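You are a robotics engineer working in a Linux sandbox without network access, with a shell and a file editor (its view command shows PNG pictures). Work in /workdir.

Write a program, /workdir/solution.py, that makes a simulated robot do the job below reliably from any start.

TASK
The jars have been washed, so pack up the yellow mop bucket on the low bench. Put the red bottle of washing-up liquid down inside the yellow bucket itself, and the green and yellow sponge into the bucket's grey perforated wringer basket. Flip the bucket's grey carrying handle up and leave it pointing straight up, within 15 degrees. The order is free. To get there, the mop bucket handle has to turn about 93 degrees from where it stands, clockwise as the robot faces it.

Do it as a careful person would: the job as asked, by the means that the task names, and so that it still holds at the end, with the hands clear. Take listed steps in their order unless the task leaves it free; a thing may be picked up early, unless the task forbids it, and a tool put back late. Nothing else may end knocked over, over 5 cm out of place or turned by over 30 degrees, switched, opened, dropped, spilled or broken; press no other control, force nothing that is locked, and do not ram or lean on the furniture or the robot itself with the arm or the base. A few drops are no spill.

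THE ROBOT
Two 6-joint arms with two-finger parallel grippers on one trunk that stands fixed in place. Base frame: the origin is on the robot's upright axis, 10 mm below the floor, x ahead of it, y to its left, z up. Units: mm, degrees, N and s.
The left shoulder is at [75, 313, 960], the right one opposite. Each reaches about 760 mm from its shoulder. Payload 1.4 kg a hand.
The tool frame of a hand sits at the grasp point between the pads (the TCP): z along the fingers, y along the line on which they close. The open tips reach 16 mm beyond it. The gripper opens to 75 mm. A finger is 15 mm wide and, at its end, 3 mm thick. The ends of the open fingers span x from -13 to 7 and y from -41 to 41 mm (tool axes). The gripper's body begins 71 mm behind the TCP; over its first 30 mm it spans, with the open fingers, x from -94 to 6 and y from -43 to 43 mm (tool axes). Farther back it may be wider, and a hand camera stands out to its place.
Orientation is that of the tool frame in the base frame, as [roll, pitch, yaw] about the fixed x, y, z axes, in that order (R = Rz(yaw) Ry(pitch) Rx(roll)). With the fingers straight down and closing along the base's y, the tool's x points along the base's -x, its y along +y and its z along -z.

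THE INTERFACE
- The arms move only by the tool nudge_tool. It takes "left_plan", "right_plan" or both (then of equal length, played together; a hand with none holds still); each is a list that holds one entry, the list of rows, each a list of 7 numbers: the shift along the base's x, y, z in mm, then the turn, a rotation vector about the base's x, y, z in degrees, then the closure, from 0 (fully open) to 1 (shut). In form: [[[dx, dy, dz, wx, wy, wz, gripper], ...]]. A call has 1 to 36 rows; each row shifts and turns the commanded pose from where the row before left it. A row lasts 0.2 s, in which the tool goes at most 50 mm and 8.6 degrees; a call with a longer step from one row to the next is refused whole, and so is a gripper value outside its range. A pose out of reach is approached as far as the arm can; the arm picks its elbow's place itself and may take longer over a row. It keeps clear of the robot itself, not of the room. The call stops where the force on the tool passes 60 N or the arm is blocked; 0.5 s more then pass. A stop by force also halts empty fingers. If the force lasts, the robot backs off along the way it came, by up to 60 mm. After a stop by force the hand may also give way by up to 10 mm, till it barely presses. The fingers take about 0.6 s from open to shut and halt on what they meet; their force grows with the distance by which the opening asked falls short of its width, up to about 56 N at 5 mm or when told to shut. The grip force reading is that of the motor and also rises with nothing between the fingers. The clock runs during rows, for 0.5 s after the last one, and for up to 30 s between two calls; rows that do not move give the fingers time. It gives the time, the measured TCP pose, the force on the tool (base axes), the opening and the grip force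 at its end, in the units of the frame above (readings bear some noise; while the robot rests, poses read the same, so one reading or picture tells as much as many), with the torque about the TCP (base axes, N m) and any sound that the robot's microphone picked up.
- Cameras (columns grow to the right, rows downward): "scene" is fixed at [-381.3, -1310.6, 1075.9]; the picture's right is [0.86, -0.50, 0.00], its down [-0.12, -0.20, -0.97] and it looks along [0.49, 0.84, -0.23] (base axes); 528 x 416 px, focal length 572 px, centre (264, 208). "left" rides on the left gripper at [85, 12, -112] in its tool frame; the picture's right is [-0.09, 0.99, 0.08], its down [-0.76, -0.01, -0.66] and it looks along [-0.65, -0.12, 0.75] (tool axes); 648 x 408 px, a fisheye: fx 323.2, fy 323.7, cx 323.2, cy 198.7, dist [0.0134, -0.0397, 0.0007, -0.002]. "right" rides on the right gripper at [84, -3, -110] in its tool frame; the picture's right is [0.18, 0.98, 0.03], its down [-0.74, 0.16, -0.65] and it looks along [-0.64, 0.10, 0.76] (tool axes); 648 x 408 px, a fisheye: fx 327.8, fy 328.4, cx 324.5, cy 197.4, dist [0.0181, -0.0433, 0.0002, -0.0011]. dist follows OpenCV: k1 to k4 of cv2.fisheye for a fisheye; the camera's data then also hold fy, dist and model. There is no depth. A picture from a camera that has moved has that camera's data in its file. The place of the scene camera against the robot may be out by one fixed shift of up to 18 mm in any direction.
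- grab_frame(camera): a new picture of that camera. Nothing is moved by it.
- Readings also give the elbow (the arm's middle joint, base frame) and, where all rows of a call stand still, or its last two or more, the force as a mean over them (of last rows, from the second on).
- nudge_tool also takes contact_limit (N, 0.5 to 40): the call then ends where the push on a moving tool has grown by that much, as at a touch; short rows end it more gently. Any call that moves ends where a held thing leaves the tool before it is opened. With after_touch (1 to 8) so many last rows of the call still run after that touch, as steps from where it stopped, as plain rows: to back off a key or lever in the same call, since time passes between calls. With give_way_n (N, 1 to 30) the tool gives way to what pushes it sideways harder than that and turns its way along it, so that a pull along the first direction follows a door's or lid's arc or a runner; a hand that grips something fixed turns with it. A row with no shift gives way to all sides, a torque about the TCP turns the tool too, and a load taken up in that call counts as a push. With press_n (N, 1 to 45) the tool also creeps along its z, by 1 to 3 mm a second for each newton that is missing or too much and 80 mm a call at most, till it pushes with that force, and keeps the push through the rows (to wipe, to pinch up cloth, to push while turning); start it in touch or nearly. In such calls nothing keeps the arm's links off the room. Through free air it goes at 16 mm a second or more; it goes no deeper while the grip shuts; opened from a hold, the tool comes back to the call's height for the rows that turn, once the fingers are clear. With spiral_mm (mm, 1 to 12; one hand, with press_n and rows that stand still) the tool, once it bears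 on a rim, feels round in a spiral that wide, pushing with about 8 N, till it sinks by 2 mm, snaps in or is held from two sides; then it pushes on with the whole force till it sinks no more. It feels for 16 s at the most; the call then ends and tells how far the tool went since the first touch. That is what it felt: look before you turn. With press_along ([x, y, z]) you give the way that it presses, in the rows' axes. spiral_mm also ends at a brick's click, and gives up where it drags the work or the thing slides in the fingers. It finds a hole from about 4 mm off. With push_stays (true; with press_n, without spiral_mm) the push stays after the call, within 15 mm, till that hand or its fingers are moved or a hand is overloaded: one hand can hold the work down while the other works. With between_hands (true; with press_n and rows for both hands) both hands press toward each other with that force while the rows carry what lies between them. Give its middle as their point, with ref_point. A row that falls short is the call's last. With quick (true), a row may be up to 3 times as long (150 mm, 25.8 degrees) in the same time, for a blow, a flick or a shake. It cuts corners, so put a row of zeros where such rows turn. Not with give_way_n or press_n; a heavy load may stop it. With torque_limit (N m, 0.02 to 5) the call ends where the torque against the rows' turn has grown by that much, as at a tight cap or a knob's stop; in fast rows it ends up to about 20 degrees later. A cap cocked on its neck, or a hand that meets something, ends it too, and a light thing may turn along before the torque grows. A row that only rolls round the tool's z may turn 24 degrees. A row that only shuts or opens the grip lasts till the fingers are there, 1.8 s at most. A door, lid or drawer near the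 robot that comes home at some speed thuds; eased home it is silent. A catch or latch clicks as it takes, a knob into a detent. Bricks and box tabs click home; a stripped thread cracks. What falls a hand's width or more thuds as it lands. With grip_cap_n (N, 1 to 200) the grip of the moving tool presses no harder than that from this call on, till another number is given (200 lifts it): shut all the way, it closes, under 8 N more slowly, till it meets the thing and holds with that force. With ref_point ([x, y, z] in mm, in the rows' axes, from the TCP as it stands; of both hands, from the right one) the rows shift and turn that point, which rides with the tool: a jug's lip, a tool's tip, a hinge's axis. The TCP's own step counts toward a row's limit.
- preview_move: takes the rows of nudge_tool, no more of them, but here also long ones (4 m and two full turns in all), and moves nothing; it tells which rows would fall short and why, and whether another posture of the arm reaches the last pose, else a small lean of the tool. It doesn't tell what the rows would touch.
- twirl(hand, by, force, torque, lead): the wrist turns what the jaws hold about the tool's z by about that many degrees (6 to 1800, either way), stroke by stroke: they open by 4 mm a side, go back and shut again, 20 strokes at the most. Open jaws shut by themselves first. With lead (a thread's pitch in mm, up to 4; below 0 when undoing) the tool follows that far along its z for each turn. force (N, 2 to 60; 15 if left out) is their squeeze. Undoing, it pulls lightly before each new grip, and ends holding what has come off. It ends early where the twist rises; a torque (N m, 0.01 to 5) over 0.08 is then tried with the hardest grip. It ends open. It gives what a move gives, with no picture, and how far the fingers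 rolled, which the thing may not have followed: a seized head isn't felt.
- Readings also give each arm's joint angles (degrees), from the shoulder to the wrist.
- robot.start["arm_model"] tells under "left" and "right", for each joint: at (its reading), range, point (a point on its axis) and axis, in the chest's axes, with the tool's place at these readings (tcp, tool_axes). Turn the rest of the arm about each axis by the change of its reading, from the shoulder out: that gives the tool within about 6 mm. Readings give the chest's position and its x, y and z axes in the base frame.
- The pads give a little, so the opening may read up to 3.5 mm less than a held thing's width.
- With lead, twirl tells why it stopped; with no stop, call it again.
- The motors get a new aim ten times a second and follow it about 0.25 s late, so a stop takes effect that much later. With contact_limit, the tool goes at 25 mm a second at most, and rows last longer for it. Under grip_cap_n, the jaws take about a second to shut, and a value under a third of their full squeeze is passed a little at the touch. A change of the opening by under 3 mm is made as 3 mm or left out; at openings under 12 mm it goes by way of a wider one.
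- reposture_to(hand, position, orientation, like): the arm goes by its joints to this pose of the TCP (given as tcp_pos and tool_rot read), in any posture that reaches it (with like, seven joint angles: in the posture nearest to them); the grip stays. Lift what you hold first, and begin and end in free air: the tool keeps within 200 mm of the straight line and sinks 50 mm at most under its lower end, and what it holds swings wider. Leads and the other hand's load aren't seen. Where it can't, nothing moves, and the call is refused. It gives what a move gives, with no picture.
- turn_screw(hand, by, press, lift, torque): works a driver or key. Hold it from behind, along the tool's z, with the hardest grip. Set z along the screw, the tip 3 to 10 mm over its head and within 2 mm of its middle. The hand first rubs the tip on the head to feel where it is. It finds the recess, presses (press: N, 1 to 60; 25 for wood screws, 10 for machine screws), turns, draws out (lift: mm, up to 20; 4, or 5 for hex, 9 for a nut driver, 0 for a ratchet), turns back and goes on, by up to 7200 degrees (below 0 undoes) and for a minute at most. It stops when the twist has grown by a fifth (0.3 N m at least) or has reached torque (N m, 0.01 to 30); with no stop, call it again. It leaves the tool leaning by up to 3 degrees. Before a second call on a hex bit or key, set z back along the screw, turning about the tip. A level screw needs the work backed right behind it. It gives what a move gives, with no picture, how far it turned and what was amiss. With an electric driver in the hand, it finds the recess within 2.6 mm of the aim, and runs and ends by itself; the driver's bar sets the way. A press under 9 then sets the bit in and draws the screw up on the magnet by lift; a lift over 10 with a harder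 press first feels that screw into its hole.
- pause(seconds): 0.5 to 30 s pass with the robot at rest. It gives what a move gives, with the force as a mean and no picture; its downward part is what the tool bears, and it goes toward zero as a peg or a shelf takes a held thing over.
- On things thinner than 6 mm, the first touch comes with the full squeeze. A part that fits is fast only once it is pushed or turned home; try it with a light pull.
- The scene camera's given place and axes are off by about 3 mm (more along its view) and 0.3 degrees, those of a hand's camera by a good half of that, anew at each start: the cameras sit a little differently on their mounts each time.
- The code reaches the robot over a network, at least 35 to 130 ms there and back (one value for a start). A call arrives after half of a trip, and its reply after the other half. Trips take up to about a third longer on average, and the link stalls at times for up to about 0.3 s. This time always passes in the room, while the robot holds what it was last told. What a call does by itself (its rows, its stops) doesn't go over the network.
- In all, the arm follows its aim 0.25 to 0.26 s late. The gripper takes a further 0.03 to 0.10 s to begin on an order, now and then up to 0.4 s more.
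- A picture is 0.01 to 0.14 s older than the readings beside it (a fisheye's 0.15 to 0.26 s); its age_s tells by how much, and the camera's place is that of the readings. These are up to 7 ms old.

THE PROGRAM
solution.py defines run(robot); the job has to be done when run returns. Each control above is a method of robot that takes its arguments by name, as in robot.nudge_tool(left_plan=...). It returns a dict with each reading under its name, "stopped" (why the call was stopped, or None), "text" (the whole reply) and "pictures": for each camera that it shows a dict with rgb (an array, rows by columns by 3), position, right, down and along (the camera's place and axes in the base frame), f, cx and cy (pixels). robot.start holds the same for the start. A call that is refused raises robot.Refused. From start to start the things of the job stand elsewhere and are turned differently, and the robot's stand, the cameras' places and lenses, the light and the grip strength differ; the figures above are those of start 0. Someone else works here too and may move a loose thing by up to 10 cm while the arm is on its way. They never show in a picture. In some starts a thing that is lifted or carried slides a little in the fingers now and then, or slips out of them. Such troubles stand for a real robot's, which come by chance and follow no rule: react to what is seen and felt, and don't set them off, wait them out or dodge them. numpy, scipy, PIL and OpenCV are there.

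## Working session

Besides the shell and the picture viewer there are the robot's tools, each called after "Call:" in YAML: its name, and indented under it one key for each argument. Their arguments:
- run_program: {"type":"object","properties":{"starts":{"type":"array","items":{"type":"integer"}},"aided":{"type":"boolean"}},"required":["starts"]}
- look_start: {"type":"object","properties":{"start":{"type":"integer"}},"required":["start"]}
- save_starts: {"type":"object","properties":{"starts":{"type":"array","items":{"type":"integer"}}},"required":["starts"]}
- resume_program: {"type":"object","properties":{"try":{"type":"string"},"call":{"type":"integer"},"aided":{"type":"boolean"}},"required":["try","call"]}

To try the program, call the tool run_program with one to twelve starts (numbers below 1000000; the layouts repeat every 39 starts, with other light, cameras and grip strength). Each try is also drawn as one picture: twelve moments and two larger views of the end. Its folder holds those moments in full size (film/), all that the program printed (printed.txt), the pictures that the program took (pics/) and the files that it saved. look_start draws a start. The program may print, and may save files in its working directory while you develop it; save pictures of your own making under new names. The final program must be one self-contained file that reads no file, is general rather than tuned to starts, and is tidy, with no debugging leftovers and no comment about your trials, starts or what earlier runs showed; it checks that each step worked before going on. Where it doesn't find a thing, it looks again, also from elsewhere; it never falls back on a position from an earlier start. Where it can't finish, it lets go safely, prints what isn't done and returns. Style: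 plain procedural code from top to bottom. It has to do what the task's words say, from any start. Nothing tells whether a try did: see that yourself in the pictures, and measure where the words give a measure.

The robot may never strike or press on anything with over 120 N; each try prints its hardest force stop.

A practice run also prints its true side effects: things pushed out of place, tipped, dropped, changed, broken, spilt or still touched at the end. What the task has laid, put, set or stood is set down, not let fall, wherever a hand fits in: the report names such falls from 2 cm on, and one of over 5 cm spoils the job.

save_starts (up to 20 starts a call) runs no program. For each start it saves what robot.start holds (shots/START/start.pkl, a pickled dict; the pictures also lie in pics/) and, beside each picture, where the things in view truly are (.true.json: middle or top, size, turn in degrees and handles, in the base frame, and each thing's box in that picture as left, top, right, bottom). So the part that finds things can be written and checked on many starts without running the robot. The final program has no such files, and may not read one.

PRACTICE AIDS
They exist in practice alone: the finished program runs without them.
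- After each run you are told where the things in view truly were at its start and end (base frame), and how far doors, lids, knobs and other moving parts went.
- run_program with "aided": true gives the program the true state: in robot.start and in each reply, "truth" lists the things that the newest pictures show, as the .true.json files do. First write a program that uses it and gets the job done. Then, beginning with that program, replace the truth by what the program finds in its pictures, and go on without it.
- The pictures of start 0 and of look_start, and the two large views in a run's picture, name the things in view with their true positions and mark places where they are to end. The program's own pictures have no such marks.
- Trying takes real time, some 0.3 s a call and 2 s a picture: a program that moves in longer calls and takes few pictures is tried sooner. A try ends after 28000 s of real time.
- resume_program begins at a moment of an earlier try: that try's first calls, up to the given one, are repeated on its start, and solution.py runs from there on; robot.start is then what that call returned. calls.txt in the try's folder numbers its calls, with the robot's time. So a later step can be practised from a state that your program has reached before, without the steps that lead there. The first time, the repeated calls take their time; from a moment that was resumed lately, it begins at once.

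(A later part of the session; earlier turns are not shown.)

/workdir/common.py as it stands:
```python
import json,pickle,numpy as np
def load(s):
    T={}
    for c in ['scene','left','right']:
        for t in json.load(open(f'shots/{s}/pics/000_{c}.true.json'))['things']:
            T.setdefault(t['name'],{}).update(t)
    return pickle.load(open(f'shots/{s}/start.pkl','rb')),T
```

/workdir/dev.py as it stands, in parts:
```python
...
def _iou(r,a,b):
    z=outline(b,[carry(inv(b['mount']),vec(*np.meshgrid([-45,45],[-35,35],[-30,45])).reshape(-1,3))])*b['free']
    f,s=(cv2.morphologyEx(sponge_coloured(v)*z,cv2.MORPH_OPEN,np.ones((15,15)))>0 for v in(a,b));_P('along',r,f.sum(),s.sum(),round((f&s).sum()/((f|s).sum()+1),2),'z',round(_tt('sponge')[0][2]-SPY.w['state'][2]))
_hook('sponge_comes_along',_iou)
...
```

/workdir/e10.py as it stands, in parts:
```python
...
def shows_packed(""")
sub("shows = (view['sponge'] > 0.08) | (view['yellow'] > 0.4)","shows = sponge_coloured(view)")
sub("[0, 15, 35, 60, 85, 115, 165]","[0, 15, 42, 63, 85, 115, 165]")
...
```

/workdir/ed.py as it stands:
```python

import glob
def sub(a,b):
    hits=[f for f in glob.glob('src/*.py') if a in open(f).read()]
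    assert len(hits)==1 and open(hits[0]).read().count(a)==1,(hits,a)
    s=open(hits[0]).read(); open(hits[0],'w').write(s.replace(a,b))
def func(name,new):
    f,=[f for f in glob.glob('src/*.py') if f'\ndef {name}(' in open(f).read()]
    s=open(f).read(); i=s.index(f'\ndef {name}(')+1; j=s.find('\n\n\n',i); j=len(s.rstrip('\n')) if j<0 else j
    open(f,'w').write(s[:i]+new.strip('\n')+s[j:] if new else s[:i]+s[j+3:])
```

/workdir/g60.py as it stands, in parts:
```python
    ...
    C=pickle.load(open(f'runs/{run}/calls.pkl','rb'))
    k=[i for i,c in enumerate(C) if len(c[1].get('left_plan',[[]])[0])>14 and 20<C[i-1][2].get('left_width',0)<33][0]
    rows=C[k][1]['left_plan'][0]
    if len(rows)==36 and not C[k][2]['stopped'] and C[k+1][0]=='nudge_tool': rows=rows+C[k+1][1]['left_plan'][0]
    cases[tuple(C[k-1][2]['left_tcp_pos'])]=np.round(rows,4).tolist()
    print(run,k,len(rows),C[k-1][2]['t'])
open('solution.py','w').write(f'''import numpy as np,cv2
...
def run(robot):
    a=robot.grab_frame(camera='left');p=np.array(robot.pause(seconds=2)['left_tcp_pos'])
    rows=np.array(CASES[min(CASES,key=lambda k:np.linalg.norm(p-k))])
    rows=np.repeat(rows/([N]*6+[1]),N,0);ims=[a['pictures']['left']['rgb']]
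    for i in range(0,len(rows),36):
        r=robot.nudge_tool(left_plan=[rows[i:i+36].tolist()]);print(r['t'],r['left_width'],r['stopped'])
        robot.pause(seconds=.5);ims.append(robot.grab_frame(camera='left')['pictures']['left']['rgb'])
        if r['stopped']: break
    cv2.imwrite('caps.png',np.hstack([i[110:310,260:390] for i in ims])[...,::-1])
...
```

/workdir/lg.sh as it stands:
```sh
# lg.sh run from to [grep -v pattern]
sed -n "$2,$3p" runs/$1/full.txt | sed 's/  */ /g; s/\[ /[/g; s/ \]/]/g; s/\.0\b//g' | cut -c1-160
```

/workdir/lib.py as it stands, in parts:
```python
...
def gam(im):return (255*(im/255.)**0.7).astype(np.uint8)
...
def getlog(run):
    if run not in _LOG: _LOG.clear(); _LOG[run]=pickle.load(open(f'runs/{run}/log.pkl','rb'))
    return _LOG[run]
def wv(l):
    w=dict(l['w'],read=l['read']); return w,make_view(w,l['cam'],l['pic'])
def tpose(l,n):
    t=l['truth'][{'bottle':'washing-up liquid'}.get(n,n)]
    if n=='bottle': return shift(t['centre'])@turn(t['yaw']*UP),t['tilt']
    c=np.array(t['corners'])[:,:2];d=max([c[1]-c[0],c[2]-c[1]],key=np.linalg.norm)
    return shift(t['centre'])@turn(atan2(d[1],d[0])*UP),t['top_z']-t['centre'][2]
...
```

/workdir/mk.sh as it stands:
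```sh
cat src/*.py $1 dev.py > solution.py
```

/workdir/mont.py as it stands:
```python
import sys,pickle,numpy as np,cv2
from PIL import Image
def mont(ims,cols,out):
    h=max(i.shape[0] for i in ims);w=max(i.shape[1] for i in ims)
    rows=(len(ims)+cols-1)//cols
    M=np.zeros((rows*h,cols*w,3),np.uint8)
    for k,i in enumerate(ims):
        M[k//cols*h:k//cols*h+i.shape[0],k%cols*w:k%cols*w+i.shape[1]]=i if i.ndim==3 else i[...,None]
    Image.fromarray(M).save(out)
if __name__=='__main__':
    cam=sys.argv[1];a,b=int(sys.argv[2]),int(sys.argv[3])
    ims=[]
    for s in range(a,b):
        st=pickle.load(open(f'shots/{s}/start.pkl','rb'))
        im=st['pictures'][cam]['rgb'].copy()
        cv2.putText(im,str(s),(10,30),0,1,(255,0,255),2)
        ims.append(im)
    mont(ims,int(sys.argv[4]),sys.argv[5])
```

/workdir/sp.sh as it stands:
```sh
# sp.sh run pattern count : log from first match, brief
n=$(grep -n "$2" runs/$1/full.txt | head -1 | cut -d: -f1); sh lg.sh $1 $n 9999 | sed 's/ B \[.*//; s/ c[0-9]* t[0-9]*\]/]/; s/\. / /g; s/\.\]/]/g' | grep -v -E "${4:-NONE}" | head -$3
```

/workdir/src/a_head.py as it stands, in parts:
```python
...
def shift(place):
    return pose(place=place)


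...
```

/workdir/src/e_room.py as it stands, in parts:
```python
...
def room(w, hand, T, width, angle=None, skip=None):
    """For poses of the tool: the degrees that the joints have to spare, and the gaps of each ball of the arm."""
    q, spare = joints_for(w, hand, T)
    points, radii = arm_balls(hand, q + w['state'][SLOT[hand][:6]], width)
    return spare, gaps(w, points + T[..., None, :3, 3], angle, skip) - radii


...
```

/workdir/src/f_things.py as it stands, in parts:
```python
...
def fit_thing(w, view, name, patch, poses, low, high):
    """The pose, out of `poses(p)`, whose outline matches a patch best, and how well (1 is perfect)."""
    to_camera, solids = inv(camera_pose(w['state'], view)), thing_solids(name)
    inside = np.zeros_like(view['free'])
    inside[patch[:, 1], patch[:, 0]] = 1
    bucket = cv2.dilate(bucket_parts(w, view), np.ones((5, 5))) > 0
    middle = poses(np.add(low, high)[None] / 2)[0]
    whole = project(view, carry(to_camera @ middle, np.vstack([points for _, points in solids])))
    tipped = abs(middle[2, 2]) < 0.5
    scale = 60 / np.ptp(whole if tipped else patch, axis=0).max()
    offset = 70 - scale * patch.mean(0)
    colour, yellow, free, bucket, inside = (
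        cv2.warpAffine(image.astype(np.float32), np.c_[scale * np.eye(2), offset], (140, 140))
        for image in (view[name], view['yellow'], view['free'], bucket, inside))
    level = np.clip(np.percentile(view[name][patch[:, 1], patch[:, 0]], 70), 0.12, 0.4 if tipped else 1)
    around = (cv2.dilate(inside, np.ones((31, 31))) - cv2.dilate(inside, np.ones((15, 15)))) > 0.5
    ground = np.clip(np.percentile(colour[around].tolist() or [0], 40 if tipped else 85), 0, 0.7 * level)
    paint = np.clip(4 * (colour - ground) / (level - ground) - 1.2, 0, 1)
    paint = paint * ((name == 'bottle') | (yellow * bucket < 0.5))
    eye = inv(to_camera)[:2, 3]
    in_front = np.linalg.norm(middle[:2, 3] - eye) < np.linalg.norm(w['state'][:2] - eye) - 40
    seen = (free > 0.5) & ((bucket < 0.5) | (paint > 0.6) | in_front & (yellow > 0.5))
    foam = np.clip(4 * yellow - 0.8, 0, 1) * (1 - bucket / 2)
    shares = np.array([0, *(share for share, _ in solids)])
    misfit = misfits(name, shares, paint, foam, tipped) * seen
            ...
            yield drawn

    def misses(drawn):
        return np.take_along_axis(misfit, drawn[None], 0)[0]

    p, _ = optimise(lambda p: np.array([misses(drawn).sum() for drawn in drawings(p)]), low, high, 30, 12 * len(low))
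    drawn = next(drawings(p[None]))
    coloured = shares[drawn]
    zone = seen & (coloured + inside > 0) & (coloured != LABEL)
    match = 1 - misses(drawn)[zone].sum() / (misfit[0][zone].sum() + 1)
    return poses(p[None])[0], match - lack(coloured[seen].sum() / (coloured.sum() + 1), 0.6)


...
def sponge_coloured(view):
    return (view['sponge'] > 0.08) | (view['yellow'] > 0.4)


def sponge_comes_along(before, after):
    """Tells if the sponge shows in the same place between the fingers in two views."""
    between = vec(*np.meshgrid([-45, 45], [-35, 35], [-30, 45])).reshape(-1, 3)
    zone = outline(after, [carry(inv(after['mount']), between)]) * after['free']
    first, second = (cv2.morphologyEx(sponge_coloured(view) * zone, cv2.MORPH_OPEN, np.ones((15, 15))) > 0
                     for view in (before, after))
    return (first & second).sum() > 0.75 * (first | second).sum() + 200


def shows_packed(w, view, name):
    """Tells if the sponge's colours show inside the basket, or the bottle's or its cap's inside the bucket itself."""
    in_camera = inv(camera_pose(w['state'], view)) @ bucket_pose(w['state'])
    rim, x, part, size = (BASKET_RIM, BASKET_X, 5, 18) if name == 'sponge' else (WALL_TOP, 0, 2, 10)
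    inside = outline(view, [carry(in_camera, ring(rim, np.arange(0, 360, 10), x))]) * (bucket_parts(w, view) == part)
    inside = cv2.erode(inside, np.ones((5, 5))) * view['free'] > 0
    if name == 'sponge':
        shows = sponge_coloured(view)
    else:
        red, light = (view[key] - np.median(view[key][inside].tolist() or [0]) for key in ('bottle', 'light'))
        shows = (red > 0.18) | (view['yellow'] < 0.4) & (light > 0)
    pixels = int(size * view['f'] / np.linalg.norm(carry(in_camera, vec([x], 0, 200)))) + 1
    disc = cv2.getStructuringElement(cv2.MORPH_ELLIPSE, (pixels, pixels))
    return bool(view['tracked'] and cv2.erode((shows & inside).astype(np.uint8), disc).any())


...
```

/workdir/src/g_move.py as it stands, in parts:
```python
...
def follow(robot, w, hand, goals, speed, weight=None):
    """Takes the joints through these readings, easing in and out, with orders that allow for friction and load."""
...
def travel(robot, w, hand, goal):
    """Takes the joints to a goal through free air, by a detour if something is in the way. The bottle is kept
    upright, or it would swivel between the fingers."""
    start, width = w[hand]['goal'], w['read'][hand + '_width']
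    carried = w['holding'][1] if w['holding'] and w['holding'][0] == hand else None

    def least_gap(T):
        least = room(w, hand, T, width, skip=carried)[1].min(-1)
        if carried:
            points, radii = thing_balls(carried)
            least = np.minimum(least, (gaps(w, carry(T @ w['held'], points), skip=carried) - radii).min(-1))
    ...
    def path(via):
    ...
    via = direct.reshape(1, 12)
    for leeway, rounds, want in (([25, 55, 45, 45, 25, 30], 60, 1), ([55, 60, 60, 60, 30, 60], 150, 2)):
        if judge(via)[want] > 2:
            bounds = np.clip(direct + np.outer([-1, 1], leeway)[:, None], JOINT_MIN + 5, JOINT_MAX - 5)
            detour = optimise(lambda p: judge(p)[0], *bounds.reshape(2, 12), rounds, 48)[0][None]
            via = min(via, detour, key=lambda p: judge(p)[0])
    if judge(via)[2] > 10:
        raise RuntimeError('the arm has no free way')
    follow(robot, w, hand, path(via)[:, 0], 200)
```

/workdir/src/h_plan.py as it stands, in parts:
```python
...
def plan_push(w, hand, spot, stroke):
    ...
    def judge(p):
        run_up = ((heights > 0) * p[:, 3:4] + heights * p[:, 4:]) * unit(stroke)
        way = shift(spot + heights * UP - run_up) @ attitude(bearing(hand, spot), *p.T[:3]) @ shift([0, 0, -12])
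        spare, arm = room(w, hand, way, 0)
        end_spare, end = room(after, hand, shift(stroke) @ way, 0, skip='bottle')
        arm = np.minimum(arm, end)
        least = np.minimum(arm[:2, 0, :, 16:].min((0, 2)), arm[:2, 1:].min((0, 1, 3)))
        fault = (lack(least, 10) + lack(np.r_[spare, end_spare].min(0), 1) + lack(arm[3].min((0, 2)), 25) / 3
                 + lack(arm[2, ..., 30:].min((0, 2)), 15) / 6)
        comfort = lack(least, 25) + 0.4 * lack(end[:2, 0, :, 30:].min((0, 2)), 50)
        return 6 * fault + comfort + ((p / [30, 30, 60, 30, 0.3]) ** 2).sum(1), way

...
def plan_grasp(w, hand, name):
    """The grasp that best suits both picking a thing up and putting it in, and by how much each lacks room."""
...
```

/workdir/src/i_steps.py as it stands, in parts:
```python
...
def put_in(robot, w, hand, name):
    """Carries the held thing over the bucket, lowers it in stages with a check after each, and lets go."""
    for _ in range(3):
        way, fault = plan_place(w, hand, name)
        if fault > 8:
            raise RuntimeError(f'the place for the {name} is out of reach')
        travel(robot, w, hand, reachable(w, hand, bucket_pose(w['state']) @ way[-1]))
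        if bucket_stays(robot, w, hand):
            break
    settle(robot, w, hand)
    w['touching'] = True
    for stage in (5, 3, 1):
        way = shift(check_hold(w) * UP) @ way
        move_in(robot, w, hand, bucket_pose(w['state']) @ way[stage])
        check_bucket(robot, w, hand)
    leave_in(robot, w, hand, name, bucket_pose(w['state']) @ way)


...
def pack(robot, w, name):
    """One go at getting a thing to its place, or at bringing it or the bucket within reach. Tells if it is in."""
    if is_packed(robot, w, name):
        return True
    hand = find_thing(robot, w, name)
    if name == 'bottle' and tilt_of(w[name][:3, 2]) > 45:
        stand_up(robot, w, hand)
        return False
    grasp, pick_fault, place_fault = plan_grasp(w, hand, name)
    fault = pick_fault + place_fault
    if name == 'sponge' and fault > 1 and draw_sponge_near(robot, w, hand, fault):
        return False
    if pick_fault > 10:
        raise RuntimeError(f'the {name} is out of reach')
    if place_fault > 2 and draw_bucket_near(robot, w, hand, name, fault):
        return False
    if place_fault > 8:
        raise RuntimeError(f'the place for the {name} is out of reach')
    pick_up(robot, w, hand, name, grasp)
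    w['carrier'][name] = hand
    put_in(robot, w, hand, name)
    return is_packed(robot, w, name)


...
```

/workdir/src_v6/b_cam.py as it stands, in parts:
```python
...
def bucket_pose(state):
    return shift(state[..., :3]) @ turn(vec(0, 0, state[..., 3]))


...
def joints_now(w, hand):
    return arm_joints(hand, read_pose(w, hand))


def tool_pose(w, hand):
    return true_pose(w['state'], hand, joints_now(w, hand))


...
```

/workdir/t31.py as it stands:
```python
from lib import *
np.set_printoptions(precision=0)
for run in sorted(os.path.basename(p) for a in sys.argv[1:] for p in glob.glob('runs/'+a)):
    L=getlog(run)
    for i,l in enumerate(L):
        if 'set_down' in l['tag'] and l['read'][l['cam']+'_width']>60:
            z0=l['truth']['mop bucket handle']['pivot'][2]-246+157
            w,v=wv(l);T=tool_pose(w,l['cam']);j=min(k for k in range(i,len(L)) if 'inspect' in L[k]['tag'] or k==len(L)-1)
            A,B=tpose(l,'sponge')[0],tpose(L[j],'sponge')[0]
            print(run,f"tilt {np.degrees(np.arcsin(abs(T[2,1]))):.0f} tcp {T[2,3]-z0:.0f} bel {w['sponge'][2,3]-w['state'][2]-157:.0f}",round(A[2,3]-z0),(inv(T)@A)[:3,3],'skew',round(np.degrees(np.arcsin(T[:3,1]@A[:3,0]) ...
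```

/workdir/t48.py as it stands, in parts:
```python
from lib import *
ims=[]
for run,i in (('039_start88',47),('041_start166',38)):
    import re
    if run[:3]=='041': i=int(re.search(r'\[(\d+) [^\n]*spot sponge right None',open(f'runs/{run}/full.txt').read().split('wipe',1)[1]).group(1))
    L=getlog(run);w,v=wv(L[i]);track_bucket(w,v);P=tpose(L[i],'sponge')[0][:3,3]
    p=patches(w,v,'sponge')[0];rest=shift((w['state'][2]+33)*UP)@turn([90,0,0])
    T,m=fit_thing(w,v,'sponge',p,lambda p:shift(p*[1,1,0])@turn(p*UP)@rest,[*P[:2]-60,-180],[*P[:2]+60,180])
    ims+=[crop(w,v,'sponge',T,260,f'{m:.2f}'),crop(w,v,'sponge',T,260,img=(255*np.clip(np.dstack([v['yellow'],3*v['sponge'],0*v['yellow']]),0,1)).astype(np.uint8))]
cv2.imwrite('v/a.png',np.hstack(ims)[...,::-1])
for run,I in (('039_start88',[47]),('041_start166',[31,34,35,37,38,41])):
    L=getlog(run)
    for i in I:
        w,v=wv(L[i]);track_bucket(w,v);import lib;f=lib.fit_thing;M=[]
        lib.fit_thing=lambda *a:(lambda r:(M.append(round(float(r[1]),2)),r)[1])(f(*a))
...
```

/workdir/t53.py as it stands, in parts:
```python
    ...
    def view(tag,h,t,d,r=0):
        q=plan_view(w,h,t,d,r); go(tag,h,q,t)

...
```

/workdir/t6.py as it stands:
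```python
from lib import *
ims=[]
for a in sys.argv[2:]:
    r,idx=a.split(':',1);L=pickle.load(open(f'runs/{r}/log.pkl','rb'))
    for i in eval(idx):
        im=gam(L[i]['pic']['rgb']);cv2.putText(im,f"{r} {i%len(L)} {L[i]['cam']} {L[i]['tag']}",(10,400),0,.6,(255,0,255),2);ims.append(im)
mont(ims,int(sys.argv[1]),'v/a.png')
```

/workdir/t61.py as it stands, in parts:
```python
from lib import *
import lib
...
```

```bash
cd /workdir && export OMP_NUM_THREADS=1 OPENBLAS_NUM_THREADS=1 && python - <<'E'
from ed import *
sub("40 if tipped else 85), 0,","40 if tipped else 85), -0.1 * tipped,")
E
python t61.py 044_start2040:{17:bottle:s,19:bottle:s,18:bottle:s,94:sponge:s,95:sponge:r} | cut -c1-84; python t48.py | cut -c1-36 | tr '\n' ' '; python t42.py bottle | grep -v '^far\|^near\|^refit' | cut -c1-330; head -c 100 solution.py
```

```text
044_start2040:17:bottle:s [-0.04  0.81  0.03  0.9 ] True [ 0.72  0.08 -0.71  1.47 -0
044_start2040:19:bottle:s [0.57 0.95] True [ 0.67  0.21 -0.63  1.68 -0.09 -0.71  3.3
044_start2040:18:bottle:s [0.28 0.62 0.25 0.54 0.91] True [ 0.77  0.2  -0.8   1.6  -
044_start2040:94:sponge:s [-0.68  0.9   0.28  0.73] True [ 0.82  0.15 -0.3  -2.11  2
044_start2040:95:sponge:r [0.84] True [ 0.82  0.15 -0.3  -2.11  2.26 -3.58 -6.11  1.
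039_start88 47 [-0.08, 0.97, 0.65, 0 041_start166 31 [-0.78, 0.95, 0.29,  041_start166 34 [-0.8, 0.93, 0.32, 0 041_start166 35 [-0.88, 0.97, 0.01,  041_start166 37 [-0.8, 0.93, 0.33, 0 041_start166 38 [-0.31, 0.92, -0.12, 041_start166 41 [-1.01, 0.97, 0.11,  lying 130 sd [11.22  4.6  20.81 22.19] max [56.61 16.44 94.06 89.71] match [0.75 0.84 0.97] none [('026_32', 20, 0.05), ('026_32', 22, 0.75), ('029_32', 28, -9.0), ('029_32', 37, -9.0), ('029_32', 58, -9.0), ('029_32', 67, -9.0), ('029_32', 88, -9.0), ('029_32', 97, -9.0), ('029_32', 118, -9.0), ('029_32', 127, -9.0)]
[('026_32', 21, 0.87), ('026_32', 25, 0.78), ('026_32', 28, 0.78), ('026_32', 31, 0.8), ('026_35', 20, 0.9), ('026_35', 23, 0.9), ('026_35', 26, 0.89), ('029_32', 12, 0.75), ('029_32', 20, 0.96), ('029_32', 50, 0.96), ('029_32', 80, 0.97), ('029_32', 110, 0.96)]
import numpy as np,cv2
CASES={(528.3, 382.9, 618.6): [[-0.7525, 0.733, 0.4982, -0.032, 0.1493, 0.263
```

```bash
cd /workdir && export OMP_NUM_THREADS=1 OPENBLAS_NUM_THREADS=1 && python t61.py 026_start32:{21,28}:bottle:s 026_start35:20:bottle:s 029_start32:{12,20}:bottle:s | cut -c1-74
```

```text
026_start32:21:bottle:s [0.73 0.87] True [-0.5   0.47 -0.16 -0.12 -1.46 -1
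026_start32:28:bottle:s [0.78 0.77 0.68 0.71] True [-0.47  0.48 -0.17 -0.1
026_start35:20:bottle:s [0.54 0.9 ] True [ 0.5  -0.1   0.09 -1.36 -0.22 -6
029_start32:12:bottle:s [0.73 0.75 0.65 0.73] True [-0.21  0.21 -0.23  0.4
029_start32:20:bottle:s [0.89 0.96] True [-0.19 -0.55  0.73 -0.04 -1.12 -1
```

View /workdir/v/a.png

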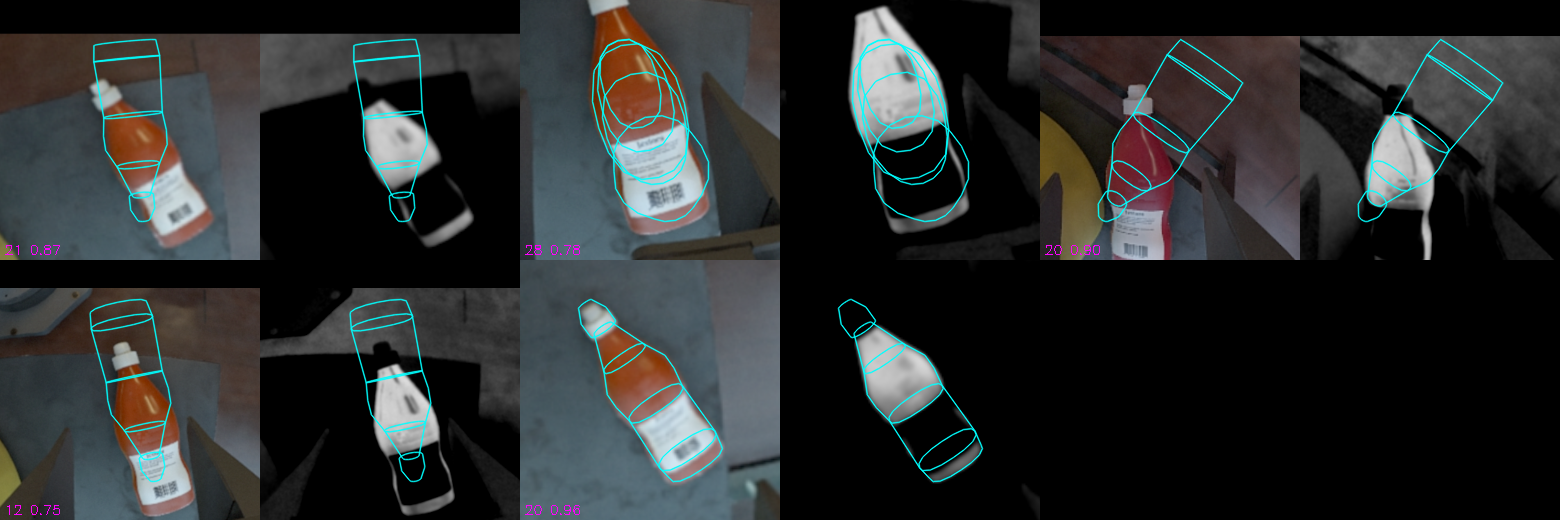

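Call:
resume_program:
  try: "042_start49"
  call: 60

```text
start 49: the program ran to its end; ended at 152 s after 5 calls; force stops 0; side effects: washing up liquid was dropped, not set down; washing-up liquid was let fall 35 cm into its place; picture: runs/045_start49/film.png
truly, at the start (base frame, mm): washing-up liquid middle [534.0, 383.0, 496.0], turned 71.0 degrees; mop bucket top [640.0, 171.0, 388.0], turned -169.0 degrees; sponge middle [612.0, -180.0, 400.0]; mop bucket top [487.0, 141.0, 541.0], turned -169.0 degrees; mop bucket handle middle [533.0, 245.0, 625.0], turned to 93.0 degrees (shut 93.0, open -93.0)
truly, at the end (base frame, mm): washing-up liquid middle [334.0, 268.0, 409.0], turned -58.0 degrees; mop bucket top [625.0, 156.0, 388.0], turned -170.0 degrees; sponge middle [612.0, -180.0, 400.0]; mop bucket top [472.0, 130.0, 541.0], turned -170.0 degrees; mop bucket handle middle [520.0, 232.0, 625.0], turned to 93.0 degrees (shut 93.0, open -93.0); jar lid middle [557.0, -482.0, 801.0], turned -105.0 degrees; mop bucket middle [536.0, 140.0, 529.0], turned -170.0 degrees
truly, parts that move: mop bucket handle turns from 93 (shut) to -93 (open) degrees: 93 at the start, 93 to 93 on the way, 93 at the end
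150.4 0.0 stopped in row 28 (left hand): the held thing left the tool; the commanded pose is now the measured one
```

```bash
cd /workdir && export OMP_NUM_THREADS=1 OPENBLAS_NUM_THREADS=1 && python - <<'E'
from ed import *
sub("40 if tipped else 85), -0.1 * tipped,","85), 0,")
sub("    scale = 60 / np.ptp(whole if tipped else patch, axis=0).max()","    scale = 60 / np.ptp(0.8 * whole if tipped else patch, axis=0).max()")
sub("    zone = seen & (coloured + inside > 0) & (coloured != LABEL)\n","    unsure = (coloured == LABEL) | (drawn == 4) & tipped  # a lying bottle's neck can mirror the window\n    zone = seen & (coloured + inside > 0) & ~unsure\n")
E
python t61.py 044_start2040:{17:bottle:s,19:bottle:s,18:bottle:s,94:sponge:s,95:sponge:r} | cut -c1-94; python t42.py bottle | grep -v '^far\|^refit' | cut -c1-330; python g60.py 2
```

```text
044_start2040:17:bottle:s [-0.04  0.14  0.03  0.78 -0.04  0.16  0.69  0.85] True [ 0.72  0.08 
044_start2040:19:bottle:s [0.57 0.86] True [ 0.67  0.21 -0.63  1.68 -0.09 -0.71  3.38  0.01 -0
044_start2040:18:bottle:s [0.28 0.33 0.25 0.32 0.67 0.56 0.87] True [ 0.77  0.2  -0.8   1.6  -
044_start2040:94:sponge:s [-0.68  0.97  0.28  0.82] True [ 0.82  0.15 -0.3  -2.11  2.26 -3.58 
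044_start2040:95:sponge:r [0.86] True [ 0.82  0.15 -0.3  -2.11  2.26 -3.58 -6.11  1.4   0.66]
lying 131 sd [ 8.88  3.76 15.17 12.82] max [56.61 15.45 94.06 75.03] match [0.76 0.82 0.96] none [('026_32', 20, -0.07), ('029_32', 28, -9.0), ('029_32', 37, -9.0), ('029_32', 58, -9.0), ('029_32', 67, -9.0), ('029_32', 88, -9.0), ('029_32', 97, -9.0), ('029_32', 118, -9.0), ('029_32', 127, -9.0)]
near 53 sd [3.68 2.59 2.69 3.18] max [ 9.92  6.86  9.51 11.37] match [0.85 0.87 0.94] none []
[('029_32', 20, 0.93), ('029_32', 50, 0.93), ('029_32', 80, 0.93), ('029_32', 110, 0.94)]
042_start88 64 39 147.1
042_start166 66 38 153.4
042_start49 60 36 141.2
```

Call:
resume_program:
  try: "042_start49"
  call: 60

```text
start 49: the program ran to its end; ended at 162 s after 8 calls; force stops 0; side effects: washing up liquid is still touched; picture: runs/046_start49/film.png
truly, at the start (base frame, mm): washing-up liquid middle [534.0, 383.0, 496.0], turned 71.0 degrees; mop bucket top [640.0, 171.0, 388.0], turned -169.0 degrees; sponge middle [612.0, -180.0, 400.0]; mop bucket top [487.0, 141.0, 541.0], turned -169.0 degrees; mop bucket handle middle [533.0, 245.0, 625.0], turned to 93.0 degrees (shut 93.0, open -93.0)
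truly, at the end (base frame, mm): washing-up liquid middle [601.0, 172.0, 807.0], turned 116.0 degrees; sponge middle [612.0, -180.0, 400.0]; mop bucket top [472.0, 130.0, 541.0], turned -170.0 degrees; mop bucket handle middle [520.0, 232.0, 625.0], turned to 93.0 degrees (shut 93.0, open -93.0); jar lid middle [557.0, -482.0, 801.0], turned -105.0 degrees; mop bucket middle [536.0, 140.0, 529.0], turned -170.0 degrees
truly, parts that move: mop bucket handle turns from 93 (shut) to -93 (open) degrees: 93 at the start, 93 to 93 on the way, 93 at the end
151.6 28.5 None
160.5 28.5 None
```

View /workdir/runs/046_start49/caps.png

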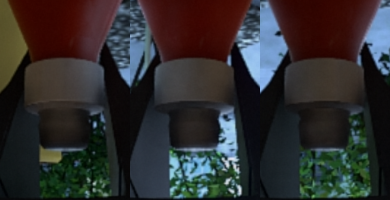

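```bash
cd /workdir && export OMP_NUM_THREADS=1 OPENBLAS_NUM_THREADS=1 && python - <<'E'
from ed import *
sub("    follow(robot, w, hand, path(via)[:, 0], 200)","    follow(robot, w, hand, path(via)[:, 0], {None: 200, 'sponge': 140, 'bottle': 85}[carried])")
sub("""The bottle is kept
    upright, or it would swivel between the fingers.""","""The bottle goes slowly
    and upright, or it would swivel and work its way out of the fingers.""")
E
sed -e "s/for run in(.*/for run in('043_start2040','043_start2050'):/" -e "s/\[0\])>14 and 20<C\[i-1\]\[2\].get('left_width',0)<33/[0])>8 and 20<C[i-2][2].get('left_width',0)<33/" -e "s/tuple(C\[k-1\]/tuple(C[k-2]/; s/C\[k-1\]\[2\]\['t'\]/C[k-2][2]['t']/; s/seconds=2/seconds=.5/" g60.py > g61.py; python g61.py 3
```

```text
043_start2040 56 9 136.1
043_start2050 130 9 314.2
```

Call:
resume_program:
  try: "043_start2040"
  call: 56

```text
start 2040: the program ran to its end; ended at 143 s after 5 calls; force stops 0; side effects: washing up liquid on the floor; picture: runs/047_start2040/film.png
truly, at the start (base frame, mm): washing-up liquid middle [342.0, 364.0, 495.0], turned 151.0 degrees; sponge middle [396.0, -144.0, 399.0]; mop bucket top [479.0, 94.0, 540.0], turned 179.0 degrees; mop bucket handle middle [545.0, 186.0, 624.0], turned to 93.0 degrees (shut 93.0, open -93.0)
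truly, at the end (base frame, mm): washing-up liquid middle [459.0, 829.0, 39.0], turned 30.0 degrees; sponge middle [396.0, -144.0, 399.0]; mop bucket top [455.0, 90.0, 540.0], turned 179.0 degrees; mop bucket handle middle [521.0, 181.0, 624.0], turned to 93.0 degrees (shut 93.0, open -93.0); mop bucket middle [520.0, 89.0, 528.0], turned 179.0 degrees; jar lid middle [510.0, -564.0, 800.0], turned -40.0 degrees
truly, parts that move: mop bucket handle turns from 93 (shut) to -93 (open) degrees: 93 at the start, 93 to 93 on the way, 93 at the end
141.5 0.0 stopped in row 16 (left hand): the held thing left the tool; the commanded pose is now the measured one
```

```bash
cd /workdir && export OMP_NUM_THREADS=1 OPENBLAS_NUM_THREADS=1 && cat runs/03[0-9]*/full.txt runs/04[0-3]*/full.txt | grep -o ' W [0-9.]*' | awk '$2>0{print $2}' | sort -n | awk '{a[NR]=$1}END{print NR,a[1],a[int(NR/10)],a[int(NR/2)],a[int(NR*.9)],a[NR]}'; n=$(grep -n 'leant' runs/043_start2049/full.txt | cut -d: -f1); sh lg.sh 043_start2049 $((n-9)) $((n+4)); grep -c drawn runs/043_start2049/full.txt; grep drawn runs/043_start2049/full.txt | cut -c1-70; python t31.py '043*' '042*'; python - <<'E'
from lib import *
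C=pickle.load(open('runs/043_start2049/calls.pkl','rb'))
for i in(174,175,176): print({k[5:]:v for k,v in C[i][2].items() if k in('left_tcp_pos','left_joint angles','left_elbow')})
E
```

```text
46 2.9 4.4 7.1 11.1 11.6
[59 c155 t450] push left [-186. -1. 120.] 10 [-37.5 64.1 -96.6 25.2 0.3]
[59 c155 t450] push right [-186. -1. 120.] 224 [-14.2 68. -72.9 23.8 0.2]
[60 c158 t466] push left [-186. -1. 120.] 10 [-37.5 64.6 -95.9 25.1 0.3]
[62 c163 t477] mv push l lag [-0.3 -2.8 0.1] w 0 42.3 B [6.7 -2.5 0.6] [404, 184] 93
[62 c165 t480] mv push l lag [-1.2 -2.6 -1.5] w 0 42.3 B [6.7 -2.5 0.6] [404, 184] 93
[62 c168 t484] mv push l lag [-1.5 -2. -2.3] w 0 42.5 B [6.7 -2.5 0.6] [404, 184] 93
[62 c171 t492] mv push l lag [-1.9 -1.7 -2.1] w 0 42.8 B [6.7 -2.5 0.6] [404, 184] 93
[62 c174 t509] mv push l lag [-18.4 -4.8 -4.9] w 0 42.1 B [-82.3 46.5 0.6] [493, 135] 93
[62 c175 t511] mv push l lag [-18.4 -4.5 -6.3] w 0 43.2 B [-97.3 53.5 0.6] [508, 128] 93
! 175 the left forearm leant on something, up to 5 N
[62 c177 t520] fl push l lag [-2.3 -1.3 -0.9] w 0 42.6 B [-97.3 53.5 0.6] [508, 128] 93
drawn [114.1 -32.5 -0.] [-9.8 -23.1 0.9] 350 B [7.1 -2.1 0.8] [508, 128] 93
[67 c185 t535] spot bottle left [3.4 -1.2 2.9] dyaw -2 tilt 0/0 -0.07 B [6.7 -2.2 0.9] [508, 128] 93
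[67 c185 t535] plan bottle left [0. 0.] q [17. 65. 126. -39. 89. 2.] held [41. 0. 77.]
4
drawn [-86.5  24.7  -0. ] [-88.3  25.2   0.3] 344 B [ 7.8 -3.3 -0.4] [
drawn [-27.1   7.6  -0. ] [-114.2   32.7    0.5] 344 B [ 7.8 -2.6 -0.1
drawn [114.1 -32.5  -0. ] [ -9.8 -23.1   0.9] 350 B [ 7.1 -2.1  0.8] [
drawn [10.  23.1 -0. ] [ 0.8 -4.7  0.7] 357 B [ 6.7 -3.   0.4] [519.0,
042_start128 tilt 3 tcp 43 bel 28 16 [-26.  -9.  34.] skew 3 then [0. 0. 0.] 0
042_start166 tilt 10 tcp 41 bel 43 16 [-9.  4. 30.] skew 0 then [0. 0. 0.] 0
042_start49 tilt 8 tcp 44 bel 34 16 [-19.  13.  37.] skew 5 then [-1.  1.  0.] 1
042_start88 tilt 4 tcp 38 bel 43 16 [-20.   6.  32.] skew -2 then [0. 0. 0.] 0
043_start2040 tilt 0 tcp 28 bel 19 16 [-30.  -3.  18.] skew 1 then [0. 0. 0.] 0
043_start2041 tilt 9 tcp 43 bel 32 19 [-43.  12.  17.] skew 1 then [ 0. -1. -3.] 0
043_start2042 tilt 1 tcp 55 bel 38 16 [-40.   0.  37.] skew 1 then [ 1. -1.  0.] 0
043_start2043 tilt 0 tcp 42 bel 32 16 [-15.  -2.  32.] skew 1 then [-1.  0.  0.] -1
043_start2044 tilt 7 tcp 32 bel 33 17 [-28.  -3.  18.] skew 3 then [0. 0. 0.] 0
043_start2045 tilt 1 tcp 69 bel 50 16 [25. -2. 50.] skew 9 then [0. 0. 0.] 0
043_start2046 tilt 4 tcp 30 bel 27 16 [-28.   5.  19.] skew -5 then [0. 0. 0.] 0
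043_start2047 tilt 9 tcp 92 bel 73 16 [65. -9. 40.] skew -6 then [ 4. -9.  0.] -1
043_start2047 tilt 9 tcp 77 bel 56 16 [ 45. -12.  40.] skew -4 then [ 1. -4.  0.] 0
043_start2047 tilt 9 tcp 81 bel 61 16 [ 44. -13.  46.] skew -5 then [0. 0. 0.] 0
043_start2048 tilt 12 tcp 45 bel 40 16 [-9. -3. 34.] skew 7 then [0. 0. 0.] 0
043_start2049 tilt 10 tcp 51 bel 50 17 [ 1. -5. 40.] skew 12 then [ 0. -3.  0.] -3
043_start2049 tilt 9 tcp 56 bel 55 17 [ 1. -6. 45.] skew 15 then [ 0. -1.  0.] 0
043_start2050 tilt 5 tcp 86 bel 55 17 [52. -4. 45.] skew -26 then [0. 0. 0.] 0
043_start2051 tilt 3 tcp 46 bel 46 16 [-2. -2. 37.] skew -4 then [ 0. -2.  0.] -2
043_start2051 tilt 3 tcp 50 bel 54 16 [-4. -3. 42.] skew -2 then [0. 0. 0.] 0
{'tcp_pos': [347.1, 194.5, 497.4], 'joint angles': [-12.7, 113.4, 0.0, 89.5, -52.2, 25.5, 58.6], 'elbow': [316.0, 357.9, 854.9]}
{'tcp_pos': [273.7, 223.4, 628.2], 'joint angles': [-25.7, 84.9, 0.0, 129.8, -37.4, 22.0, 27.0], 'elbow': [315.1, 423.1, 983.2]}
{'tcp_pos': [271.0, 223.3, 630.2], 'joint angles': [-26.1, 84.5, 0.0, 130.3, -36.4, 22.0, 26.1], 'elbow': [314.1, 424.2, 985.1]}
```

```bash
cd /workdir && export OMP_NUM_THREADS=1 OPENBLAS_NUM_THREADS=1 && grep -h -o 'along .*' runs/04[1-3]*/full.txt | cut -c7- | tr '\n' '|'; echo; sh sp.sh 043_start2047 'plan sponge' 60 'push|drag|refit|settle|mv pick|spot' | sed -n '1,20p' | cut -c1-150; python - <<'E'
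from lib import *
L=getlog('043_start2049');C=pickle.load(open('runs/043_start2049/calls.pkl','rb'));w,v=wv(L[62]);w['state'][:2]=[515,126]
w['read']=C[174][2];g=room(w,'left',tool_pose(w,'left'),0)[1];print(g.min(1),g.argmin(1),g.shape,tpose(L[62],'bottle')[0][:3,3],tpose(L[67],'bottle')[0][:3,3])
E
```

```text
False 30604 7116 0.23 z 179|False 20468 17016 0.64 z 191|False 29619 16018 0.46 z 171|False 29329 17324 0.57 z 171|False 25154 4766 0.19 z 178|False 18867 7521 0.4 z 177|False 40917 21528 0.53 z 175|False 27873 16435 0.59 z 174|False 19090 17065 0.61 z 171|False 13881 11478 0.66 z 173|False 40722 28482 0.6 z 175|False 32955 21719 0.57 z 176|False 43167 28388 0.66 z 175|False 34390 24027 0.56 z 172|True 32059 30471 0.9 z 176|True 28512 31762 0.85 z 176|False 36232 17505 0.36 z 172|True 30727 33334 0.81 z 174|False 30840 26912 0.62 z 174|False 33470 27102 0.61 z 175|True 32301 31239 0.77 z 177|False 32825 29398 0.71 z 177|
[11] plan sponge right [7.5 10.8] q [12 117 41 7 108 79] held [10 0 1]
[11] wipe right 0 [-4 16 17 0 -0] 451
[11] plan sponge right [0 6.2] q [5 116 43 20 92 79] held [16 0 3]
[11] wipe right 0 [-4 16 17 0 -0] 451
[11] plan sponge right [0 8.5] q [12 116 42 21 98 87] held [17 -0 1]
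[11] wipe right 0 [-4 16 17 0 -1] 451
[11] plan sponge right [0 6] q [14 116 43 21 86 -92] held [14 0 3]
[11] mv draw_sponge_near r lag [-0.4 0.1 -0.4] w 75 0.1
[11] mv draw_sponge_near r lag [13.3 1.7 7.3] w 75 0.2
[11] mv draw_sponge_near r lag [17.6 3.1 6.7] w 75 0.1
[11] mv draw_sponge_near r lag [-2.6 0.4 -0.1] w 75 0.1
[14] plan sponge right [0 3.3] q [3 116 44 21 91 77] held [27 -0 3]
[14] plan sponge right [0 3.1] q [4 116 45 21 89 78] held [12 -0 4]
[14] plan sponge right [0 2.8] q [6 116 45 21 88 79] held [-1 -0 4]
[16] mv take_hold r lag [0.2 -0.3 -0.4] w 75 0
[17] grip take_hold r lag [-0.4 0.2 -0.1] w 49.9 3.9
[17] place 3.7 [-25.6 -6.8 10.7 -4.3 46.7 15.8 0 -0.1] r lag [-1.8 0.2 -0.7] w 49.9 4.5 W 0 [14.8 -8.4 7.3] dyaw 3 tilt 0/16
[19] mv put_in r lag [-0.2 -0.7 1.2] w 49.9 4.2 [12.9 0.9 15] dyaw -2 tilt 45/45
[21] mv put_in r lag [-0.6 -0.2 1] w 49.9 4.4 [13.5 1.5 14.8] dyaw -2 tilt 45/45
[23] mv put_in r lag [5.6 2.7 7.7] w 49.9 4.9 [14.8 3.1 12.5] dyaw -2 tilt 46/43
[ -2.73  93.09  72.36 -10.51] [ 2 49 41 50] (4, 57) [397. 406. 499.] [397. 406. 499.]
```

```bash
cd /workdir && export OMP_NUM_THREADS=1 OPENBLAS_NUM_THREADS=1 && python - <<'E'
from ed import *
sub('''        end_spare, end = room(after, hand, shift(stroke) @ way, 0, skip='bottle')
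        arm = np.minimum(arm, end)
''','''        end_spare, end = room(after, hand, shift(stroke) @ way, 0)
        arm = np.minimum(arm, end)
        arm[3, 0] = np.minimum(arm[3, 0], room(w, hand, shift(stroke / 2) @ way[0], 0)[1][3])
''')
E
sh lg.sh 043_start2047 1 200 | grep -E '^\[2[1-7] ' | cut -c1-150 | head -12; python - <<'E'
from lib import *
L=getlog('043_start2047')
for i in(24,26):
    w,v=wv(L[i]);g=room(w,'right',tool_pose(w,'right'),w['read']['right_width']);print(L[i]['tag'],g[0],g[1].min(1),g[1].argmin(1),w['read']['right_wrist_force'],joints_now(w,'right'),w['right']['goal'])
E
python t6.py 3 '043_start2047:[24,25,26]'
```

```text
[21 c50 t170] mv put_in r lag [-0.6 -0.2 1.] w 49.9 4.4 [13.5 1.5 14.8] dyaw -2 tilt 45/45 B [10.7 -2.5 -2.9] [565, 35] 93
[23 c53 t173] mv put_in r lag [5.6 2.7 7.7] w 49.9 4.9 [14.8 3.1 12.5] dyaw -2 tilt 46/43 B [10.7 -2.5 -2.9] [565, 35] 93
[25 c59 t179] mv set_down r lag [8.9 4.4 13.2] w 49.9 4.1 [15.6 5. 11.] dyaw -3 tilt 47/41 B [10.8 -2.6 -2.9] [565, 35] 93
[25 c60 t181] fl relax r lag [4.5 2.7 7.3] w 49.9 4.2 B [10.8 -2.6 -2.9] [565, 35] 93
[26 c62 t182] grip set_down r lag [5. 2.6 7.5] w 73.9 0 B [10.8 -2.6 -2.9] [565, 35] 93
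[26 c63 t184] fl relax r lag [3.1 0.4 5.1] w 73.9 0.2 B [10.8 -2.6 -2.9] [565, 35] 93
[26 c64 t186] mv leave_in r lag [0.6 -0.7 -2.2] w 73.9 0 B [10.8 -2.6 -2.9] [565, 35] 93
[27 c66 t188] mv leave_in r lag [-1.4 -0.4 -4.1] w 73.9 0.2 B [10.8 -2.6 -2.9] [565, 35] 93
c57 check_bucket/bucket_stays 9.35554517401195 [ 12.92  40.15 228.77 139.91] [47 49  1 56] [0.6, -0.5, 0.7] [29.63 96.8  34.36  3.85 93.9  16.75] [29.61 96.53 34.38  4.94 93.81 16.59]
c62 set_down/_grip -0.2597902979186202 [  4.51  51.24 229.12 137.24] [47 49  1 56] [1.8, 0.7, -1.1] [ 29.77 101.78  24.74   6.08  94.07  16.93] [ 29.81 102.23  24.87   6.74  94.11  16.89]
```

View /workdir/v/a.png

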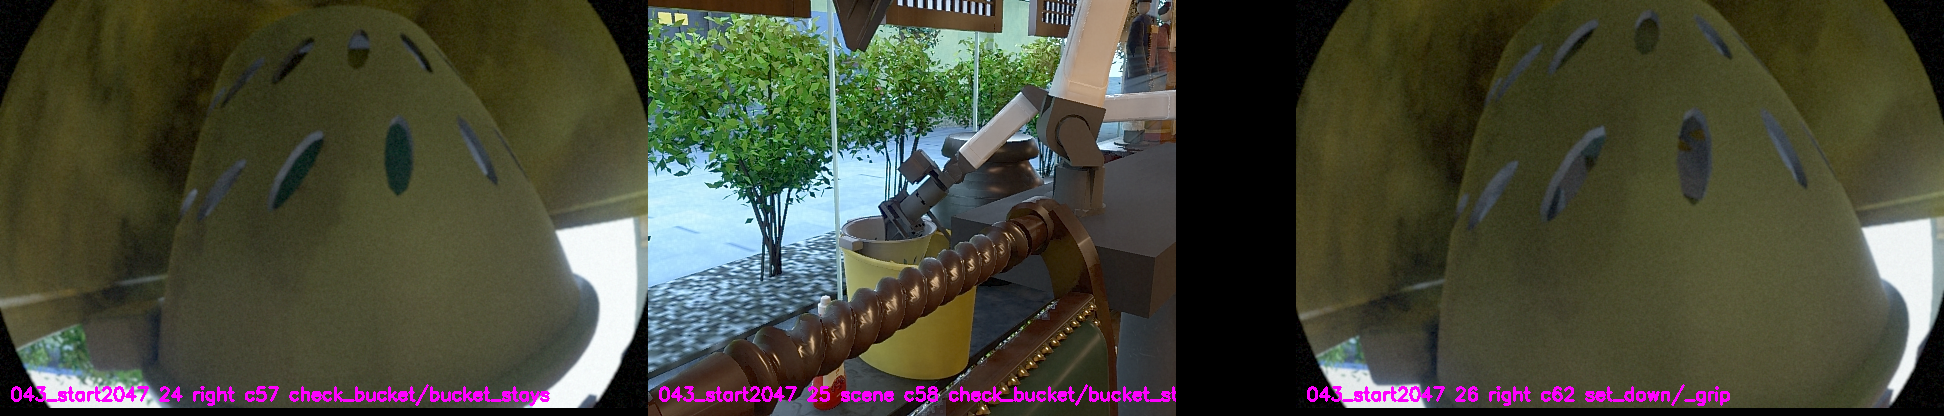

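```bash
cd /workdir && export OMP_NUM_THREADS=1 OPENBLAS_NUM_THREADS=1 && cat > t63.py <<'E'
from lib import *
import re
ims=[]
for s in(2049,2051,2045,2050,2042):
    run=f'043_start{s}';L=getlog(run);i=int(re.search(r'\[(\d+) [^\n]*along',open(f'runs/{run}/full.txt').read()).group(1))
    for k in(i-1,i):
        w,v=wv(L[k]);im=gam(v['rgb']).copy()
        for m,c in((v['sponge']>.08,(0,255,0)),(v['yellow']>.4,(255,0,0))):
            cv2.drawContours(im,cv2.findContours(cv2.morphologyEx((m*v['free']).astype(np.uint8),cv2.MORPH_OPEN,np.ones((15,15))),1,1)[0],-1,c,2)
        ims.append(cv2.resize(im[:330,110:540],None,fx=.6,fy=.6))
mont(ims,6,'v/a.png')
L=getlog('043_start2047');w,v=wv(L[15]);way=-bucket_pose(w['state'])[:3,0]
for d in(0,50,70,90,115): print(d,np.round(plan_grasp(dict(w,state=w['state']+np.r_[d*way,np.zeros(25)]),'right','sponge')[1:],1),end=' ')
E
python t63.py
```

```text
0 [0.  3.3] 50 [0.  2.8] 70 [0.  5.3] 90 [0.  3.3] 115 [0. 0.] 
```

View /workdir/v/a.png

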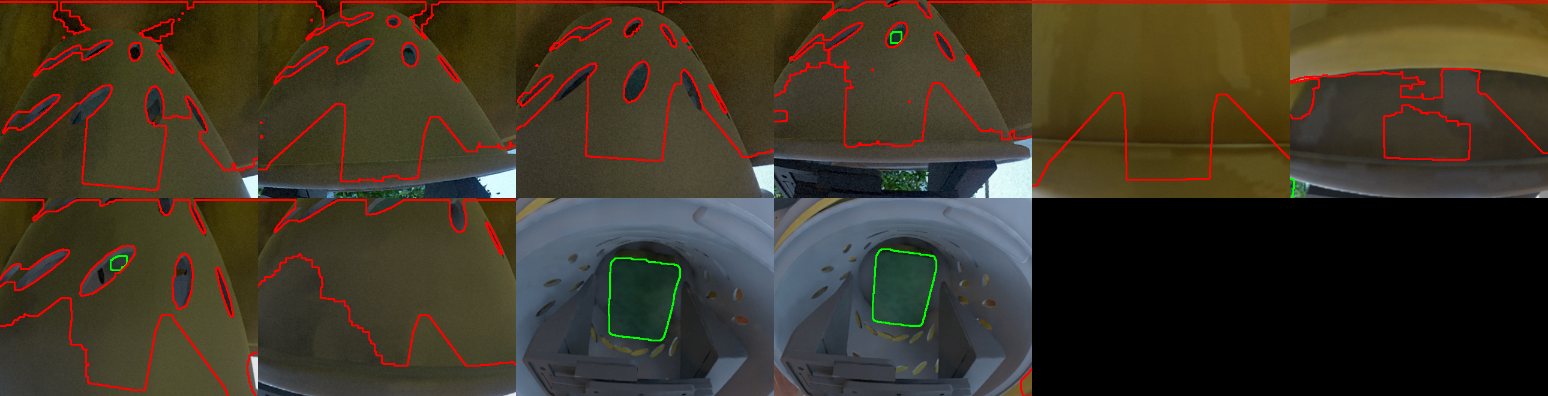

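```bash
cd /workdir && export OMP_NUM_THREADS=1 OPENBLAS_NUM_THREADS=1 && python - <<'E'
from ed import *
func('sponge_coloured','')
sub("cv2.morphologyEx(sponge_coloured(view) * zone,","cv2.morphologyEx((view['sponge'] > 0.08) * zone,")
sub("Tells if the sponge shows in the same place","Tells if the sponge's green shows in the same place")
sub("        shows = sponge_coloured(view)","        shows = (view['sponge'] > 0.08) | (view['yellow'] > 0.4)")
E
sed -i "s/sponge_coloured(v)/(v['sponge']>.08)/" dev.py
cat > t64.py <<'E'
from lib import *
import re
R=[]
for run in sorted(os.path.basename(p) for a in sys.argv[1:] for p in glob.glob('runs/'+a)):
    C=pickle.load(open(f'runs/{run}/calls.pkl','rb'));txt=open(f'runs/{run}/full.txt').read()
    m=re.search(r'\[\d+ c(\d+) t\d+\] grip set_down . lag [^\n]* w 7',txt)
    if not m: continue
    c=int(m.group(1));T={}
    for k in range(c-2):
        for t in C[k][2].get('truth') or []: T[t['name']]=t
    pl=re.findall(r'place ([\d.]+) \[([^\]]*)\]',txt[:m.start()])[-1];lg=re.findall(r'mv set_down . lag \[([^\]]*)\]',txt[:m.start()])[-1]
    R.append((round(T['sponge']['centre'][2]-(T['mop bucket handle']['pivot'][2]-246+157+16)),run[:3]+'_'+run[9:],pl[0],[round(float(x)) for x in pl[1].split()[:6]],lg.split()[2]))
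for r in sorted(R)[::-1][:12]: print(*r)
print([r[0] for r in sorted(R)])
E
python t64.py '036*' '04[123]*'
```

```text
36 043_2047 3.7 [-26, -7, 11, -4, 47, 16] 13.2
32 043_2050 1.6 [-24, -4, 2, 0, 53, 7] 5.7
31 036_80 0.3 [-25, -12, 1, -10, 48, 8] 7.1
30 043_2049 7.6 [-22, 5, 21, -11, 32, 34] -0.2
30 043_2045 0.4 [-18, -16, 0, 0, 40, -1] 6.5
30 036_85 0.2 [-18, -20, 0, 0, 48, -6] 7.
28 036_83 0.0 [-13, -22, 0, -1, 49, -2] 5.5
23 043_2051 5.4 [-23, -4, 18, -1, 32, 7] 0.8
23 036_114 0.0 [-8, -13, 0, 7, 15, -18] 6.6
22 043_2046 1.5 [-16, -7, 12, 3, 8, 9] -0.2
21 036_107 0.0 [-8, -16, 0, 5, 7, -32] 0.9
18 043_2048 0.5 [-23, 2, 9, -1, 23, 32] 1.5
[1, 5, 5, 6, 7, 8, 8, 9, 9, 11, 12, 12, 13, 14, 16, 17, 17, 18, 21, 22, 23, 23, 28, 30, 30, 30, 31, 32, 36]
```

```bash
cd /workdir && python - <<'E'
from ed import *
sub("    if place_fault > 8:","    if place_fault > 11:")
sub("        if fault > 8:","        if fault > 13:")
E
awk 'length>120' src/*.py; sh mk.sh; python -c "import solution"; cp -r src src_v7
```

```text
(no output)
```

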